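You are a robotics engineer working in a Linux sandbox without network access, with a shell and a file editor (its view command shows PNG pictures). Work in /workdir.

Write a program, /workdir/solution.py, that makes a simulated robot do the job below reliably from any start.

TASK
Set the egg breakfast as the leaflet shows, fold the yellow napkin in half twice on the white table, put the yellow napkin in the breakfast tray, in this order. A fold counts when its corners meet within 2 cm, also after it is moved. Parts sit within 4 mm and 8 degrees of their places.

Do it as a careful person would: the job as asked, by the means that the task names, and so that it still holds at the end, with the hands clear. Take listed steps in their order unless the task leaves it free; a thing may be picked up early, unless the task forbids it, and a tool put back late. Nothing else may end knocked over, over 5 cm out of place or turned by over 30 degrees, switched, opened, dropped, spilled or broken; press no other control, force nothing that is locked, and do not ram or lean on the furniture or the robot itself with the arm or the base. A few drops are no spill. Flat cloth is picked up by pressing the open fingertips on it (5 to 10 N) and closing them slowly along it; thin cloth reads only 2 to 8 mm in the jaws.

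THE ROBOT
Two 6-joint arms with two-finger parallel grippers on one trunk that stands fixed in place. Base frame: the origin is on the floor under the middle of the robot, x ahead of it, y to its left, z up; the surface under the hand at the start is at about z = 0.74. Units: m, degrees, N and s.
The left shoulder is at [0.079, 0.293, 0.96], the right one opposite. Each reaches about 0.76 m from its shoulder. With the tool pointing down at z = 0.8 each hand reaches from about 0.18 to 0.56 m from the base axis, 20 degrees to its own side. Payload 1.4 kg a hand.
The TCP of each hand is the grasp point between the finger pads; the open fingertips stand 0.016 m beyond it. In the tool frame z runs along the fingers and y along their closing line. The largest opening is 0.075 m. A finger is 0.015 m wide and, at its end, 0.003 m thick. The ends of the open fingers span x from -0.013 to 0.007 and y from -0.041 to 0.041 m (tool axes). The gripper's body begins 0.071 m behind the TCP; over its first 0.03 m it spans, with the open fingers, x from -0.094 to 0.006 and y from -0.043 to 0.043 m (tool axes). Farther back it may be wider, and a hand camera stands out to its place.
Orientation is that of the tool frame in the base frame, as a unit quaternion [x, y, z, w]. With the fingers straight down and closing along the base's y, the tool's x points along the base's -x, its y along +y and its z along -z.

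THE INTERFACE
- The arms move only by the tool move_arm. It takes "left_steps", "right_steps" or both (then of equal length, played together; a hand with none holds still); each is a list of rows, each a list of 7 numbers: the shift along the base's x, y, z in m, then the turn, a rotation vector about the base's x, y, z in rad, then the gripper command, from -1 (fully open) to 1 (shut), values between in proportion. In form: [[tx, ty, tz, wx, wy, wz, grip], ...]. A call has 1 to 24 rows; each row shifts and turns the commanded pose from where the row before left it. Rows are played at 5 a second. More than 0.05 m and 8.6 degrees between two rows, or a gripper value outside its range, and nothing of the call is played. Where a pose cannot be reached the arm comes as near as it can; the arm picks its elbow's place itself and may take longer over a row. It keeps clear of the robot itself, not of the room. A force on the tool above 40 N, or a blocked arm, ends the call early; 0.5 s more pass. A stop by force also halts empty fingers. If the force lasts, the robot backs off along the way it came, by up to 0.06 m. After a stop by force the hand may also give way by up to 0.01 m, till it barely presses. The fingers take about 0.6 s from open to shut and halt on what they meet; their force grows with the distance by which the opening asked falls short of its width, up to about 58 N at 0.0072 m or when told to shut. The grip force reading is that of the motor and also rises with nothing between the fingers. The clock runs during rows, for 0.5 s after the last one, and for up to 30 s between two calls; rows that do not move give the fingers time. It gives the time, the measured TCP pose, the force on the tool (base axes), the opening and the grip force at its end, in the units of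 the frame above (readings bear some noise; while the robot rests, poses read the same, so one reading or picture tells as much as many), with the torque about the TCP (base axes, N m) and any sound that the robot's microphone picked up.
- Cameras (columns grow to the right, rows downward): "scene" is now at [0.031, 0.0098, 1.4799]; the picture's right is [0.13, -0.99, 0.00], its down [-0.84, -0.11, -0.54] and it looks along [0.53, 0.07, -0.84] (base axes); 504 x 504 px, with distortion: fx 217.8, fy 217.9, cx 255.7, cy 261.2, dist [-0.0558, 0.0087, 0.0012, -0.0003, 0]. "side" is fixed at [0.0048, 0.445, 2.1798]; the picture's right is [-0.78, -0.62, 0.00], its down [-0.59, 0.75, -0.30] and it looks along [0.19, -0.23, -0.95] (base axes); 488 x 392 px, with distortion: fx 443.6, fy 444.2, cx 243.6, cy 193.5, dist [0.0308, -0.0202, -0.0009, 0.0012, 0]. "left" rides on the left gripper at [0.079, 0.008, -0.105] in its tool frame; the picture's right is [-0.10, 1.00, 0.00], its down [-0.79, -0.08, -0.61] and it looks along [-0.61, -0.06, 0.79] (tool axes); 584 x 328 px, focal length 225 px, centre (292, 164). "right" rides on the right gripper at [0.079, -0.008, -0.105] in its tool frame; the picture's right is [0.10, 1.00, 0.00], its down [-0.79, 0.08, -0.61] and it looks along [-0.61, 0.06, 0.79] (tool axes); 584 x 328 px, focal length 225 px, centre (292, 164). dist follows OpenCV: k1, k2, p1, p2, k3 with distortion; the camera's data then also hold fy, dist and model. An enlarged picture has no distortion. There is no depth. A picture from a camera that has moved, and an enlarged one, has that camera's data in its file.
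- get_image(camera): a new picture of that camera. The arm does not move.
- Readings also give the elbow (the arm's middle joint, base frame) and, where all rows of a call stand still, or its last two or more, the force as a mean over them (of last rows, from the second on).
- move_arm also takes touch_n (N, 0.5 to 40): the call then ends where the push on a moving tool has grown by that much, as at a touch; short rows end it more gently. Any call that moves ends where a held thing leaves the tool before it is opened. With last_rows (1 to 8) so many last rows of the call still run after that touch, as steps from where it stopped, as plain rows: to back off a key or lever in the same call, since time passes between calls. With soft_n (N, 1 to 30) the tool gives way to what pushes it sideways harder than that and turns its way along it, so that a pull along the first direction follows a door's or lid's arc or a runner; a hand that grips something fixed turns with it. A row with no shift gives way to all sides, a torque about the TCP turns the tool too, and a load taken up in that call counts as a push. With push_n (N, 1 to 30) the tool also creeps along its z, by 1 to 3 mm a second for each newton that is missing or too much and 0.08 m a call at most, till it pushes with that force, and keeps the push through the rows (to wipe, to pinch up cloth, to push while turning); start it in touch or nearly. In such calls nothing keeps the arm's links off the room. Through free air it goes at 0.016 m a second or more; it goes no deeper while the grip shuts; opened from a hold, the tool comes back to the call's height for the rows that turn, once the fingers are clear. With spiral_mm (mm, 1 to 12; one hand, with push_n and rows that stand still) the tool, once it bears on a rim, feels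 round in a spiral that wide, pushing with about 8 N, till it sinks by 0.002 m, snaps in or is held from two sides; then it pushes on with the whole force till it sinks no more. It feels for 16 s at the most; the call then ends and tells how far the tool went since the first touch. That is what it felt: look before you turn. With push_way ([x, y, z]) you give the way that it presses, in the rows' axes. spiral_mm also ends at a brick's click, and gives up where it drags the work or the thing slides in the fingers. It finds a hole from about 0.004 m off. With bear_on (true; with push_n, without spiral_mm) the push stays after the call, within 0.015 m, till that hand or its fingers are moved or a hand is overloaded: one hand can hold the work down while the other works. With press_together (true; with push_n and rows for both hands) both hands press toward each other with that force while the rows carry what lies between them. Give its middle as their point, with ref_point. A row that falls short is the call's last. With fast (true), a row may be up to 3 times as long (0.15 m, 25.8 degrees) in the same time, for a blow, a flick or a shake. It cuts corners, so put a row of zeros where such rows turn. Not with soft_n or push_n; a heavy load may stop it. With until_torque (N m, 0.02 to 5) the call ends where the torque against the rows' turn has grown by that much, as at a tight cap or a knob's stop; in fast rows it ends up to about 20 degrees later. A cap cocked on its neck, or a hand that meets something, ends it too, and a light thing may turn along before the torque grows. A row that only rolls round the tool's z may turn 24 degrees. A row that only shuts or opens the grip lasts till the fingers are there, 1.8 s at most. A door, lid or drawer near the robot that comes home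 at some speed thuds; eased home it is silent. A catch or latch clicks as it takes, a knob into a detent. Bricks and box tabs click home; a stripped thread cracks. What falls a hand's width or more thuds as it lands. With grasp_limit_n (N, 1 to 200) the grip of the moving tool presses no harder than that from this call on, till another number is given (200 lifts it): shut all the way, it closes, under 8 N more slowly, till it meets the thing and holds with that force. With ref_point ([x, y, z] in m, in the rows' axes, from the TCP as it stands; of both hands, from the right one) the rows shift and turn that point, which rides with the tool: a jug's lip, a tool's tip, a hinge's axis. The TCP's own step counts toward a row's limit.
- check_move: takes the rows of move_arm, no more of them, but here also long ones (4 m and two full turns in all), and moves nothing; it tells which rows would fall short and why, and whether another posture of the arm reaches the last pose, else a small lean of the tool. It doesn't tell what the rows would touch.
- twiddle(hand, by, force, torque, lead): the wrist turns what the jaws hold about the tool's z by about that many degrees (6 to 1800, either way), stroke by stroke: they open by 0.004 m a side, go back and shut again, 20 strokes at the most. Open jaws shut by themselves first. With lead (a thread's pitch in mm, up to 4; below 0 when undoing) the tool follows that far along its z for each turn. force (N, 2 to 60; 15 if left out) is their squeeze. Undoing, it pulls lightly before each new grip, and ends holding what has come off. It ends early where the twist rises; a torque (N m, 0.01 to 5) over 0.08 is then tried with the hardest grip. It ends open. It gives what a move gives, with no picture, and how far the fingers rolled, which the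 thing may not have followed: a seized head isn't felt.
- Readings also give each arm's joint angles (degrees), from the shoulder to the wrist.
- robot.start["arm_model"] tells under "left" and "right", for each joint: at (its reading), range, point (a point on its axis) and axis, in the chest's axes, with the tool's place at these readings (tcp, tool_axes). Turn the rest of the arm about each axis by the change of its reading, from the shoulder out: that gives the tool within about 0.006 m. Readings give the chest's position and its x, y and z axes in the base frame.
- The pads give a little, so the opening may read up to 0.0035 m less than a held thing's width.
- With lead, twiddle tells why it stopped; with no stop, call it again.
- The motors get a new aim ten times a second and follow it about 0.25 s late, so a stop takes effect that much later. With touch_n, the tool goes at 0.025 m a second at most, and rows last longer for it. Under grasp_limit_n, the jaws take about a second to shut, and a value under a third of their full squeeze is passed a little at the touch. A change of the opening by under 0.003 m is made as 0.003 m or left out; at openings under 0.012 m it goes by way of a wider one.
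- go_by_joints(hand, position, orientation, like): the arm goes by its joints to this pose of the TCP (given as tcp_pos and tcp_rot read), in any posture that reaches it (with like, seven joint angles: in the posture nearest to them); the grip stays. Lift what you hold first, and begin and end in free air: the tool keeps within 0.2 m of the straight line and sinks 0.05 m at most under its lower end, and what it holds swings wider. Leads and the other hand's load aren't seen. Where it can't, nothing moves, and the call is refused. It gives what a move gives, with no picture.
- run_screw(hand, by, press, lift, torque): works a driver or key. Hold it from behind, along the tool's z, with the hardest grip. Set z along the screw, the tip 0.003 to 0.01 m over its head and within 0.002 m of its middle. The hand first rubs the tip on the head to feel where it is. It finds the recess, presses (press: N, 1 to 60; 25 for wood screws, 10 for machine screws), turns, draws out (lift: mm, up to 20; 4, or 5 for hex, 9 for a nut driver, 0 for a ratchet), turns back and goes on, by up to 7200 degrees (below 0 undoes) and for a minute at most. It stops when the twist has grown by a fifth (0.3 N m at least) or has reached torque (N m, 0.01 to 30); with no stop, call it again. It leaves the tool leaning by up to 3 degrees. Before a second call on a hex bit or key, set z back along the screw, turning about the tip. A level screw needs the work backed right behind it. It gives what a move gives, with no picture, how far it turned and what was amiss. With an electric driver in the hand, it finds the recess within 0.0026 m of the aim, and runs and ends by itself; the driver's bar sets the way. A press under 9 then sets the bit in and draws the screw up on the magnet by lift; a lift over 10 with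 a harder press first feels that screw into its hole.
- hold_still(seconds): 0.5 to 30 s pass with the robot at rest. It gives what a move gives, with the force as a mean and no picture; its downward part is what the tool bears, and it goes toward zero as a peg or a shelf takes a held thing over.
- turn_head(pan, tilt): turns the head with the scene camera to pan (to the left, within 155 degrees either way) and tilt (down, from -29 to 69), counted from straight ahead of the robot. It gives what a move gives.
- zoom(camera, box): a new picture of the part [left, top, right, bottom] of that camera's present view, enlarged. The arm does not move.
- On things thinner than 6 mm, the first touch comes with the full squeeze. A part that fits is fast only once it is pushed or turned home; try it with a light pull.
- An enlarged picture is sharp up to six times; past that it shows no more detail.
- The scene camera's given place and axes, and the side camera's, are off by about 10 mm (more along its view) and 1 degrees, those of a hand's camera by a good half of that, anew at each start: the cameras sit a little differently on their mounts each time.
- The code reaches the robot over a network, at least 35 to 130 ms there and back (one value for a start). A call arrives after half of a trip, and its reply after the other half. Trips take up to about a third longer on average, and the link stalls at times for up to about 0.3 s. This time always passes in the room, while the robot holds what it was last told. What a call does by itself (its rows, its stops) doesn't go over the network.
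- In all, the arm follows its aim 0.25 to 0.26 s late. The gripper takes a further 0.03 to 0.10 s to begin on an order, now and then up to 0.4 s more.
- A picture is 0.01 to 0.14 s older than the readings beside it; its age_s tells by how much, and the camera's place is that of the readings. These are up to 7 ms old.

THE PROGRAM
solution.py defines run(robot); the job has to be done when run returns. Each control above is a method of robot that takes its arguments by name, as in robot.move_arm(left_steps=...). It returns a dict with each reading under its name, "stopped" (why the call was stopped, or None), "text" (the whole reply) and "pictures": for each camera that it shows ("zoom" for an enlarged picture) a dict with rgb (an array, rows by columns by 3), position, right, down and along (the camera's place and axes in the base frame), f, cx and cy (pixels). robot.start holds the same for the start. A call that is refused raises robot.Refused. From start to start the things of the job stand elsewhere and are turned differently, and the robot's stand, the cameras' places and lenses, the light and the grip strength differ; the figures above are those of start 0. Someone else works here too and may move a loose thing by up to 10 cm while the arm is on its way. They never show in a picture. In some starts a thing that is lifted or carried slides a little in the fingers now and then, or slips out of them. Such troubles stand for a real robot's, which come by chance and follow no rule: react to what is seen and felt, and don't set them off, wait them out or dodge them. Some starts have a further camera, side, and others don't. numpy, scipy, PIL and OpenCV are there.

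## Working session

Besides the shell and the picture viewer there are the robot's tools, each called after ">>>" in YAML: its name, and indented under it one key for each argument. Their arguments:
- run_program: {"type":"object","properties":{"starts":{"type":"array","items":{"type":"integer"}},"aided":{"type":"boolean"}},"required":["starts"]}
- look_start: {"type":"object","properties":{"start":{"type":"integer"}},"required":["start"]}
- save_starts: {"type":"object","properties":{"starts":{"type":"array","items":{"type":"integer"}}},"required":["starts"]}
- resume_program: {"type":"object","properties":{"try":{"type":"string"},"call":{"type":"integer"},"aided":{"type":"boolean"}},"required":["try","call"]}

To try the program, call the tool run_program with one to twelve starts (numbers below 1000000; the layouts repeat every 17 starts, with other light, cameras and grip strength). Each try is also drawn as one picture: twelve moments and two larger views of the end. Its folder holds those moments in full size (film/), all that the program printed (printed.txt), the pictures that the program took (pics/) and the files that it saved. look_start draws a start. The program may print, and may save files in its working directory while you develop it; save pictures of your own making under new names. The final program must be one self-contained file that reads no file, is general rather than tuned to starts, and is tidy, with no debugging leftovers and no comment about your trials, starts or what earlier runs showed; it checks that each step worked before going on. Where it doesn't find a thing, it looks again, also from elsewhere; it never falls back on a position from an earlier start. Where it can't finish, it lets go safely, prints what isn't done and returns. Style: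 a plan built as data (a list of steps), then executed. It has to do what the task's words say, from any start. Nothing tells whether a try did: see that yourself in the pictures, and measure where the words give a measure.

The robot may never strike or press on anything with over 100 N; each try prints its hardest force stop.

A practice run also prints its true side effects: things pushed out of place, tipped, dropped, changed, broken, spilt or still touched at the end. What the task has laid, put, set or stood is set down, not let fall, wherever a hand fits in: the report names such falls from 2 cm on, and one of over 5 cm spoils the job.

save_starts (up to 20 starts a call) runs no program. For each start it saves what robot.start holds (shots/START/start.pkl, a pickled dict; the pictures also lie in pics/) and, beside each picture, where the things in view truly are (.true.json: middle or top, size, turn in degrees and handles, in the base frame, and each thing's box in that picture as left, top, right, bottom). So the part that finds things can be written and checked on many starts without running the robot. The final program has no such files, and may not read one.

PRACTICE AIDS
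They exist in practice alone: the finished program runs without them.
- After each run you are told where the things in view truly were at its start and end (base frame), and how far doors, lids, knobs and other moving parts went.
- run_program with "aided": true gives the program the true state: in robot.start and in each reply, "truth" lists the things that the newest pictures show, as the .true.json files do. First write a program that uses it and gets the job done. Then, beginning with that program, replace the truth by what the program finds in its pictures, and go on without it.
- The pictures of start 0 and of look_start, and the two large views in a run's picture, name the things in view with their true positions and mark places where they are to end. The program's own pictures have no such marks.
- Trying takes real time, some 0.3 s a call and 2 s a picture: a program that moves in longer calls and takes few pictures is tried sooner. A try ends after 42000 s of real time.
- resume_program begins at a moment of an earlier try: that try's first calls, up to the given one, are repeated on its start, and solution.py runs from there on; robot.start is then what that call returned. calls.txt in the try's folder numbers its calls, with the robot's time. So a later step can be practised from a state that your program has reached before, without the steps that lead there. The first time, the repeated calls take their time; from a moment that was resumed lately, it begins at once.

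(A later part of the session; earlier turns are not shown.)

```bash
cd /workdir && ls -la src && wc -l src/*.py && cat build.sh
```

```text
total 320
drwxr-xr-x  2 agent agent  4096 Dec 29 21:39 .
drwxr-xr-x 11 agent agent  4096 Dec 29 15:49 ..
-rw-r--r--  1 agent agent  2311 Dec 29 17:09 dev.py
-rw-r--r--  1 agent agent  1525 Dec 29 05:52 e1.py
-rw-r--r--  1 agent agent  1127 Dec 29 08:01 e10.py
-rw-r--r--  1 agent agent  3380 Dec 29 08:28 e11.py
-rw-r--r--  1 agent agent  2741 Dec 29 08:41 e12.py
-rw-r--r--  1 agent agent  1205 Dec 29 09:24 e13.py
-rw-r--r--  1 agent agent  1308 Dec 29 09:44 e14.py
-rw-r--r--  1 agent agent  1541 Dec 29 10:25 e15.py
-rw-r--r--  1 agent agent  1006 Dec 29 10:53 e16.py
-rw-r--r--  1 agent agent  2026 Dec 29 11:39 e17.py
-rw-r--r--  1 agent agent  4358 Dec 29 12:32 e18.py
-rw-r--r--  1 agent agent  5389 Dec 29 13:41 e19.py
-rw-r--r--  1 agent agent   969 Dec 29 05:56 e2.py
-rw-r--r--  1 agent agent  5438 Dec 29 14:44 e20.py
-rw-r--r--  1 agent agent  2155 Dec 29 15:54 e21.py
-rw-r--r--  1 agent agent  1191 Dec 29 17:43 e22.py
-rw-r--r--  1 agent agent   661 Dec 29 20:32 e23.py
-rw-r--r--  1 agent agent  1628 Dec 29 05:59 e3.py
-rw-r--r--  1 agent agent  1243 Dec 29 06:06 e4.py
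-rw-r--r--  1 agent agent  1512 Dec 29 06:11 e5.py
-rw-r--r--  1 agent agent  1096 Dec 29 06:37 e6.py
-rw-r--r--  1 agent agent  1369 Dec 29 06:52 e7.py
-rw-r--r--  1 agent agent  3413 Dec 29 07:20 e8.py
-rw-r--r--  1 agent agent  2181 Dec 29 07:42 e9.py
-rw-r--r--  1 agent agent  2639 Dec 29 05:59 exp_base.py
-rw-r--r--  1 agent agent  1532 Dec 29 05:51 kin.py
-rw-r--r--  1 agent agent  4901 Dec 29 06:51 off.py
-rw-r--r--  1 agent agent  3777 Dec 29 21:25 p1_math.py
-rw-r--r--  1 agent agent 11918 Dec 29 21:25 p2_vision.py
-rw-r--r--  1 agent agent 15728 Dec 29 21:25 p3_shapes.py
-rw-r--r--  1 agent agent 14213 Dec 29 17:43 p4_robot.py
-rw-r--r--  1 agent agent  5757 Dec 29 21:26 p5_belief.py
-rw-r--r--  1 agent agent  3824 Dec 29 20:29 p6_find.py
-rw-r--r--  1 agent agent  5690 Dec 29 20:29 p7_cell.py
-rw-r--r--  1 agent agent 27985 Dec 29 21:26 p8_parts.py
-rw-r--r--  1 agent agent  3253 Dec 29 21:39 p9a_napkin_sight.py
-rw-r--r--  1 agent agent  3857 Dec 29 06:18 vis0.py
-rw-r--r--  1 agent agent  7779 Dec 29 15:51 x_cloth.py
-rw-r--r--  1 agent agent  6970 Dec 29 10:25 x_cone.py
-rw-r--r--  1 agent agent 10437 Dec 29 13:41 x_f2.py
-rw-r--r--  1 agent agent  6323 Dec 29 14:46 x_f3.py
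-rw-r--r--  1 agent agent  8194 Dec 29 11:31 x_face.py
-rw-r--r--  1 agent agent  2497 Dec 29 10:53 x_flap.py
-rw-r--r--  1 agent agent 10754 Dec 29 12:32 x_fold.py
-rw-r--r--  1 agent agent  5367 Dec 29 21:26 x_parts.py
-rw-r--r--  1 agent agent  9776 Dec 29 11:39 x_two.py
    34 src/dev.py
    25 src/e1.py
    21 src/e10.py
    51 src/e11.py
    38 src/e12.py
    17 src/e13.py
    18 src/e14.py
    19 src/e15.py
    14 src/e16.py
    22 src/e17.py
    53 src/e18.py
    66 src/e19.py
    22 src/e2.py
    68 src/e20.py
    26 src/e21.py
    22 src/e22.py
    15 src/e23.py
    31 src/e3.py
    23 src/e4.py
    23 src/e5.py
    22 src/e6.py
    22 src/e7.py
    52 src/e8.py
    34 src/e9.py
    52 src/exp_base.py
    32 src/kin.py
    78 src/off.py
   142 src/p1_math.py
   263 src/p2_vision.py
   302 src/p3_shapes.py
   275 src/p4_robot.py
   111 src/p5_belief.py
    71 src/p6_find.py
   126 src/p7_cell.py
   513 src/p8_parts.py
    56 src/p9a_napkin_sight.py
    78 src/vis0.py
   119 src/x_cloth.py
    88 src/x_cone.py
   106 src/x_f2.py
    56 src/x_f3.py
   105 src/x_face.py
    30 src/x_flap.py
   130 src/x_fold.py
    74 src/x_parts.py
   107 src/x_two.py
  3652 total
#!/bin/bash
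cd /workdir
if [ -z "$1" ]; then cat src/p[0-9]*.py > solution.py; else cat src/p[0-9]*.py src/dev.py "$@" > solution.py; fi
python3 - <<'P'
import ast,collections
t=ast.parse(open('solution.py').read()); n=collections.Counter()
for s in t.body:
    if isinstance(s,(ast.FunctionDef,ast.ClassDef)): n[s.name]+=1
    elif isinstance(s,ast.Assign):
        for x in s.targets:
            for y in ast.walk(x):
                if isinstance(y,ast.Name) and isinstance(y.ctx,ast.Store): n[y.id]+=1
print('duplicates:',[k for k,v in n.items() if v>1])
P
wc -l solution.py
```

```bash
cd /workdir && cat src/p1*.py src/p4*.py
```

```text
"""Sets the egg breakfast, folds the napkin twice and lays it in the tray.

Everything is found by fitting the outlines of known shapes to camera pictures.  Poses are 4 x 4
matrices in the base frame; lengths are metres and angles radians, unless a name says degrees.
"""
import copy
from contextlib import suppress

import cv2
import numpy as np
from scipy.ndimage import maximum_filter, uniform_filter1d
from scipy.spatial.transform import Rotation

MM = 1e-3
DEG = np.pi / 180
TABLE = 0.74
X, Y, Z = np.eye(3)


class Trouble(Exception):
    """A step didn't go as planned."""


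# ---------------------------------------------------------------- geometry

def unit(v):
    v = np.asarray(v, float)
    return v / (np.linalg.norm(v, axis=-1, keepdims=True) + 1e-12)


def norm(v):
    return float(np.linalg.norm(v))


def first(entry):
    return entry[0]


def wrap(angle):
    return (angle + np.pi) % (2 * np.pi) - np.pi


def heading(v):
    return float(np.arctan2(v[1], v[0]))


def level(angle):
    """The level direction with that heading."""
    return np.array([np.cos(angle), np.sin(angle), 0])


def between(a, b):
    """The rotation vector that turns one direction into another."""
    axis = np.cross(a, b)
    return unit(axis) * np.arctan2(norm(axis), a @ b)


def rot(vector):
    return cv2.Rodrigues(np.asarray(vector, float))[0]


def rotvec(matrix):
    return Rotation.from_matrix(matrix[:3, :3]).as_rotvec()


def pose(position=(0, 0, 0), rotation=None):
    T = np.eye(4)
    T[:3, 3] = position
    if rotation is not None:
        T[:3, :3] = rotation
    return T


def inv(T):
    return pose(-T[:3, :3].T @ T[:3, 3], T[:3, :3].T)


def apply(T, points):
    return np.asarray(points) @ T[:3, :3].T + T[:3, 3]


def shifted(T, by):
    return pose(T[:3, 3] + by, T[:3, :3])


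def nudge(x, pivot):
    """The motion that turns by x[3:] about the pivot and then shifts by x[:3]."""
    R = rot(x[3:])
    return pose(pivot + x[:3] - R @ pivot, R)


def motion(T, pivot):
    """The inverse of nudge."""
    return np.r_[apply(T, pivot) - pivot, rotvec(T)]


def blend(A, B, share):
    return nudge(share * motion(B @ inv(A), A[:3, 3]), A[:3, 3]) @ A


def spread(shift, turn, frame=np.eye(3)):
    """The covariance of a pose from its standard deviations along and about the axes of a frame."""
    axes = np.kron(np.eye(2), frame[:3, :3]) * np.r_[np.ones(3) * shift, np.ones(3) * turn]
    return axes @ axes.T


def pointing(yaw, tilt=0.0, lean=0.0):
    """A tool rotation: fingers down, tipped towards the heading yaw by tilt and to its left by lean."""
    return rot(yaw * Z) @ rot(lean * X) @ rot(-tilt * Y) @ np.diag([-1.0, 1.0, -1.0])


def segment(a, b, n):
    """Points along a straight edge, each with the step to the next."""
    a, b = np.asarray(a, float), np.asarray(b, float)
    return np.c_[a + (np.arange(n)[:, None] + 0.5) / n * (b - a), np.tile((b - a) / n, (n, 1))]


def circle(centre, radius, n):
    """Points and steps round a level circle, anticlockwise."""
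    a = np.arange(n) * 2 * np.pi / n
    c, s = np.cos(a), np.sin(a)
    return np.c_[centre + radius * np.c_[c, s, 0 * a], a[1] * radius * np.c_[-s, c, 0 * a]]


def backwards(edges):
    return edges * [1, 1, 1, -1, -1, -1]


def box(x0, x1, y0, y1, z0=TABLE, z1=TABLE):
    return np.array([[x, y, z] for x in (x0, x1) for y in (y0, y1) for z in (z0, z1)])


def outside(points, low, high):
    """The signed distances of points from a box."""
    d = np.maximum(low - points, points - high)
    return np.linalg.norm(np.maximum(d, 0), axis=-1) + np.minimum(d.max(-1), 0)


def lattice(rows, *others):
    """All sums of one row from each of some arrays."""
    return (np.asarray(rows)[:, None] + (lattice(*others) if others else 0 * X)).reshape(-1, 3)


# ---------------------------------------------------------------- the robot

OPEN = 75 * MM
TIP = 16 * MM * Z


class Arm:
    """One arm's kinematics and readings, and the aim that its soft joints need to reach a pose."""
    UPPER, FORE, WRIST, HAND = 0.264, np.array([0.245, 0, 0.06]), 0.074, np.array([0.044, 0, 0.1664])
    FLANGE = np.array([[0, 0, 1.0], [0, 1, 0], [-1, 0, 0]])
    LOW, HIGH = np.radians([[-140, -85, 24, -86, -86, -115], [140, 114, 165, 86, 86, 115]])
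    FRICTION = np.radians([0.3, 0.85, 0.6, 0.5, 0.35, 0.4])
    STIFFNESS = np.array([80, 80, 80, 10, 10, 10])
    SHELL = MM * np.array([[-44, 0, -125, 38], [86, -8, -114, 17], [60, -8, -110, 8], [35, -8, -105, 8]] +
                          [[x, y, -91, 20] for x in (-12, -44, -76) for y in (-36, 0, 36)])
    FINGER = MM * np.array([[5, 1.5, 14, 2], [-3, 1.5, 14, 2], [4, 3, 3, 3.5], [-12, 3, 4, 3.5], [2, 4, -10, 5],
                            [-12, 4, -10, 5], [-26, 4, -10, 5], [-1, 8, -26, 8], [-22, 8, -26, 8], [-42, 7, -27, 7],
                            [-5, 12, -48, 12], [-32, 12, -48, 12], [-62, 11, -49, 11], [-80, 11, -62, 11]])
    BACKLASH = np.radians([0.18, 0, 0, 0.05, 0.07, 0.1])

    def __init__(self, side, start):
        self.side, self.sign = side, 1 if side == 'left' else -1
        self.base = np.array(start['chest position']) + [0.06, 0.3 * self.sign, 0]
        self.errors = np.zeros(15)
        self.read(start)
        self.aim, self.goal, self.way, self.opening = self.forward(self.q), self.q, np.zeros(6), OPEN
        self.push, self.load = np.zeros(3), None
        self.lag = np.c_[np.zeros(6), self.FRICTION]
        self.doubt = np.array([np.diag([f, f / 4]) ** 2 for f in self.FRICTION])
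        self.mount = inv(self.aim) @ Picture.placed(start['pictures'][side])

    def read(self, reply):
        turn = Rotation.from_quat(reply[self.side + '_tcp_rot']).as_matrix()
        self.q = self.inverse(pose(reply[self.side + '_tcp_pos'], turn))
        self.gap = reply[self.side + '_finger_gap']
        self.force = np.array(reply[self.side + '_wrist_force'])

    def links(self, q):
        """The places of the elbow, of the wrist's two joints and of its motor, and the tool's pose."""
        plane = rot(q[0] * Z)
        elbow = self.base + plane @ (0.02 * X + self.UPPER * rot(q[1] * Y) @ Z)
        knuckle = elbow + plane @ rot((q[1] + q[2] - np.pi / 2) * Y) @ self.FORE
        hand = plane @ rot((q[1] + q[2] + q[3] - np.pi / 2) * Y)
        wrist = knuckle + self.WRIST * hand[:, 0]
        R = hand @ rot(q[4] * Z) @ rot(q[5] * X) @ self.FLANGE
        return elbow, knuckle, wrist, wrist + 0.065 * hand[:, 2], pose(wrist + R @ self.HAND, R)

    def forward(self, q):
        return self.links(q)[-1]

    def spheres(self, T, opening):
        """Centres and radii of spheres that make up the arm with its tool at T, the fingers last."""
        elbow, knuckle, wrist, motor, _ = self.links(self.inverse(T))
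        shares = np.linspace(0, 1, 7)[:, None]
        crook = elbow + 0.3 * rot(0.5 * unit(np.cross(knuckle - elbow, elbow - self.base))) @ (knuckle - elbow)
        links = np.vstack([self.base + shares * (elbow - self.base), crook + shares * (knuckle - crook), wrist, motor])
        radii = np.array([60, 45, 40, 40, 40, 48, 55, 52, 46, 40, 40, 40, 42, 44, 42, 44]) * MM
        hand = np.vstack([self.SHELL * [1, -self.sign, 1, 1]] +
                         [(self.FINGER + [0, opening / 2, 0, 0]) * [1, side, 1, 1] for side in (-1, 1)])
        return np.vstack([links, apply(T, hand[:, :3])]), np.r_[radii, hand[:, 3]]

    def guard(self, T):
        """How far the arm stays from the room that the robot keeps free round its deck, mast and shoulder."""
        centres, radii = self.spheres(T, OPEN)
        radii[[13, 17]] += 10 * MM
        radii[-2 * len(self.FINGER):] += 12 * MM
        centres, radii = centres[9:], radii[9:]
        deck = outside(centres, [-1, -0.427, 0.788], [0.16, 0.427, 0.848])
        mast = np.hypot(centres[:, 0] + 0.038, centres[:, 1]) - 0.02
        shoulder = np.linalg.norm(np.maximum(centres - self.base, [-1, -1, 0]), axis=1) - 0.056
        return float((np.min([deck, mast, shoulder], axis=0) - radii).min())

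    def inverse(self, T):
        """The joint angles for a pose; beyond the arm's reach the elbow is under its limit."""
        wrist = apply(T, -self.HAND) - self.base
        swing = heading(wrist)
        M = rot(-swing * Z) @ T[:3, :3] @ self.FLANGE.T
        pitch = np.arctan2(-M[2, 0], M[0, 0])
        out = np.hypot(wrist[0], wrist[1]) - 0.02 - self.WRIST * np.cos(pitch)
        up = wrist[2] + self.WRIST * np.sin(pitch)
        fore = norm(self.FORE)
        cosine = (out ** 2 + up ** 2 - self.UPPER ** 2 - fore ** 2) / (2 * self.UPPER * fore)
        bend = np.arccos(max(cosine, -1)) if cosine < 1 else -np.sqrt(2 * cosine - 2)
        shoulder = np.arctan2(out, up) - np.arctan2(fore * np.sin(bend), self.UPPER + fore * np.cos(bend))
        elbow = bend + np.arctan2(self.FORE[2], self.FORE[0])
        return np.array([swing, shoulder, elbow, wrap(pitch + np.pi / 2 - shoulder - elbow),
                         np.arcsin(np.clip(M[1, 0], -1, 1)), np.arctan2(-M[1, 2], M[1, 1])])

    def slip(self, q, errors):
        """How far the links stand from the motors' angles: by a fixed offset and by their weight."""
        upper, fore, hand = np.sin(q[1]), np.sin(q[1] + q[2] - 0.24), np.sin(q[1] + q[2] + q[3])
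        return errors[:6] + np.r_[0, errors[6:9] * [upper + 0.6 * fore, fore + 0.4 * hand, hand], 0, 0]

    def true(self, q, errors):
        """Where the tool truly is at these motor angles, given the errors of the joints and the base."""
        return nudge(errors[9:], self.base) @ self.forward(q + self.slip(q, errors) - self.way * self.BACKLASH)

    @property
    def pose(self):
        return self.true(self.q, self.errors)

    @property
    def target(self):
        """The true pose that the tool was last sent to."""
        return self.true(self.goal, self.errors)

    def joints(self, T):
        """The motor angles that bring the tool truly to a pose."""
        q = self.inverse(inv(nudge(self.errors[9:], self.base)) @ T)
        return q - self.slip(q - self.errors[:6], self.errors) + self.way * self.BACKLASH

    def margin(self, T):
        """How far the joints stay from their limits at a pose; below zero it is out of reach."""
        q = self.joints(T)
        return float(np.minimum(q - self.LOW, self.HIGH - q).min())

    def slack(self, T):
        """How much farther out than a pose the arm could reach."""
        q = self.joints(T)
        fore, offset = norm(self.FORE), np.arctan2(self.FORE[2], self.FORE[0])
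        most, now = (np.sqrt(self.UPPER ** 2 + fore ** 2 + 2 * self.UPPER * fore * np.cos(elbow - offset))
                     for elbow in (self.LOW[2], q[2]))
        return most - now

    def line(self, T, speed=0.12, start=None):
        """Poses, one for each row, that ease along the straight line to T."""
        start = self.target if start is None else start
        step = motion(T @ inv(start), start[:3, 3])
        return [blend(start, T, s) for s in eased(max(norm(step[:3]), 0.25 * norm(step[3:])), speed)]

    def sweep(self, T, speed=0.18, rise=0.0, start=None):
        """Poses that ease to T by an even turn of all joints, with the shoulder raised on the way."""
        start = self.target if start is None else start
        a, b = self.inverse(start), self.inverse(T)
        length = max(norm(T[:3, 3] - start[:3, 3]), np.abs((b - a) * [0.45, 0.4, 0.35, 0.25, 0.25, 0.25]).max())
        return [self.forward(a + s * (b - a) - rise * (1 - (2 * s - 1) ** 4) * np.eye(6)[1])
                for s in eased(length + 0.6 * rise, speed)]

    def aim_at(self, T, push=None):
        """The pose to command: each joint is aimed past its goal by as much as it trails."""
        push = self.push if push is None else push
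        step = self.joints(T) - self.goal
        self.way = np.where(np.abs(step) > 0.04 * DEG, np.sign(step), self.way)
        self.goal = np.where(np.abs(step) > 0.04 * DEG, self.joints(T), self.goal)
        return self.forward(self.goal + self.lag[:, 0] + self.way * self.lag[:, 1] + self.give(self.goal, push))

    def give(self, q, push):
        """How far the joints give way when the fingertips exert a push."""
        if not push.any():
            return np.zeros(6)
        tips = np.array([apply(self.forward(q + step), TIP) for step in 1e-5 * np.eye(7, 6)])
        return (tips[:6] - tips[6]) / 1e-5 @ push / self.STIFFNESS

    def learn(self, before):
        """Updates the joints' lags after a free move from the angles `before`."""
        trailing = self.inverse(self.aim) - self.q
        travel = norm(self.q - before)
        for j, way in enumerate(self.way):
            self.doubt[j] += np.diag([0.3, 0.15]) ** 2 * self.FRICTION[j] ** 2 * (0.05 + min(travel, 1))
            h = np.array([1, way])
            noise = 0.06 * DEG if way else self.FRICTION[j]
            gain = self.doubt[j] @ h / (h @ self.doubt[j] @ h + noise ** 2)
            self.lag[j] += gain * (trailing[j] - h @ self.lag[j])
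            self.doubt[j] -= np.outer(gain, h @ self.doubt[j])
        self.lag[:, 1] = np.clip(self.lag[:, 1], 0.3 * self.FRICTION, 2.5 * self.FRICTION)

    def lose_track(self):
        """Guesses the command after the robot has changed it by itself."""
        self.goal = self.q
        self.aim = self.forward(self.q + self.way * self.lag[:, 1])
        self.lag[:, 0] = 0
        self.doubt[:, 0, 0] += (2 * self.FRICTION) ** 2


def eased(length, speed):
    """The shares of a way that are done after each row, with a soft start and end."""
    n = max(1, int(np.ceil(5 * length / speed + min(2.0, length / (3 * MM)) - 1)))
    rates = np.minimum(np.minimum(np.arange(n) + 1, n - np.arange(n)), 2.5)
    return np.cumsum(rates) / rates.sum()


def grip_command(opening):
    return float(np.clip(1 - 2 * opening / OPEN, -1, 1))


class Body:
    """Both arms and the cameras."""

    def __init__(self, robot):
        self.robot = robot
        self.left, self.right = self.arms = [Arm(side, robot.start) for side in ('left', 'right')]
        self.lenses = dict(robot.start['pictures'])

    def call(self, control, **arguments):
        reply = getattr(self.robot, control)(**arguments)
        for arm in self.arms:
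            arm.read(reply)
        return reply

    def play(self, aims, openings=None, **options):
        """Commands the aims, a list of poses for each arm, row by row.  Returns the last reply."""
        rows = {arm: [] for arm in aims}
        for k in range(max(map(len, aims.values()))):
            steps = {}
            for arm, path in aims.items():
                aim = path[min(k, len(path) - 1)]
                steps[arm], arm.aim = motion(aim @ inv(arm.aim), arm.aim[:3, 3]), aim
                if openings and arm in openings:
                    arm.opening = openings[arm][min(k, len(openings[arm]) - 1)]
            parts = 1 + int(max(max(norm(s[:3]) / 0.049, norm(s[3:]) / (8.4 * DEG)) for s in steps.values()))
            for arm, step in steps.items():
                rows[arm] += [[*(step / parts).tolist(), grip_command(arm.opening)]] * parts
        count = len(next(iter(rows.values())))
        size = int(np.ceil(count / np.ceil(count / 24)))
        for k in range(0, count, size):
            reply = self.call('move_arm', **{arm.side + '_steps': r[k:k + size] for arm, r in rows.items()}, **options)
            short = "robot's body" in reply['text']
            if reply['stopped'] or short:
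                break
        if reply['stopped'] or short:
            for arm in aims:
                arm.lose_track()
        if short:
            raise Trouble('an arm came too near the robot itself')
        return reply

    def move(self, paths, openings=None, rest=0, free=True, pushes=None, **options):
        """Takes the tools along true poses, with a push for each row if given.

        Only a move through free air teaches the joints' lags.
        """
        before = {arm: arm.q for arm in paths}
        for arm, path in paths.items():
            if arm.margin(path[-1]) < -1.5 * DEG:
                raise Trouble(f'the {arm.side} arm cannot reach there')
        aims = {arm: [arm.aim_at(T, None if pushes is None else pushes[min(k, len(pushes) - 1)])
                      for k, T in enumerate(path + path[-1:] * rest)] for arm, path in paths.items()}
        reply = self.play(aims, openings, **options)
        if reply['stopped'] and free:
            raise Trouble('a move was stopped: ' + str(reply['stopped']))
        for arm in paths:
            if free:
                arm.learn(before[arm])
        return reply

    def settle(self, targets, within=0.6 * MM, tries=4):
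        """Corrects the tools until they rest at their targets."""
        for _ in range(tries):
            off = {arm: T for arm, T in targets.items() if norm(arm.pose[:3, 3] - T[:3, 3]) > within}
            if not off:
                break
            for arm in off:
                arm.goal = arm.q
            self.move({arm: [T] for arm, T in off.items()}, rest=1)

    def adjust(self, arm, T, speed=0.05, **options):
        """Takes a tool from where it has come to rest to a pose nearby."""
        arm.goal = arm.q
        return self.move({arm: arm.line(T, speed)}, rest=1, **options)

    def grip(self, arm, opening, rows=1, **options):
        """Changes the opening evenly over so many rows."""
        openings = np.linspace(min(arm.opening, OPEN), opening, rows + 1)[1:]
        return self.play({arm: [arm.aim] * rows}, {arm: openings}, **options)

    def picture(self, camera, box=None):
        """The camera's whole picture, or an enlarged part of it."""
        if box is None:
            return Picture(self.robot.get_image(camera=camera)['pictures'][camera])
        return Picture(self.robot.zoom(camera=camera, box=[int(round(v)) for v in box])['pictures']['zoom'])

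    def turn_head(self, pan, tilt):
        self.call('turn_head', pan=pan, tilt=tilt)
        self.lenses['scene'] = self.robot.get_image(camera='scene')['pictures']['scene']
```

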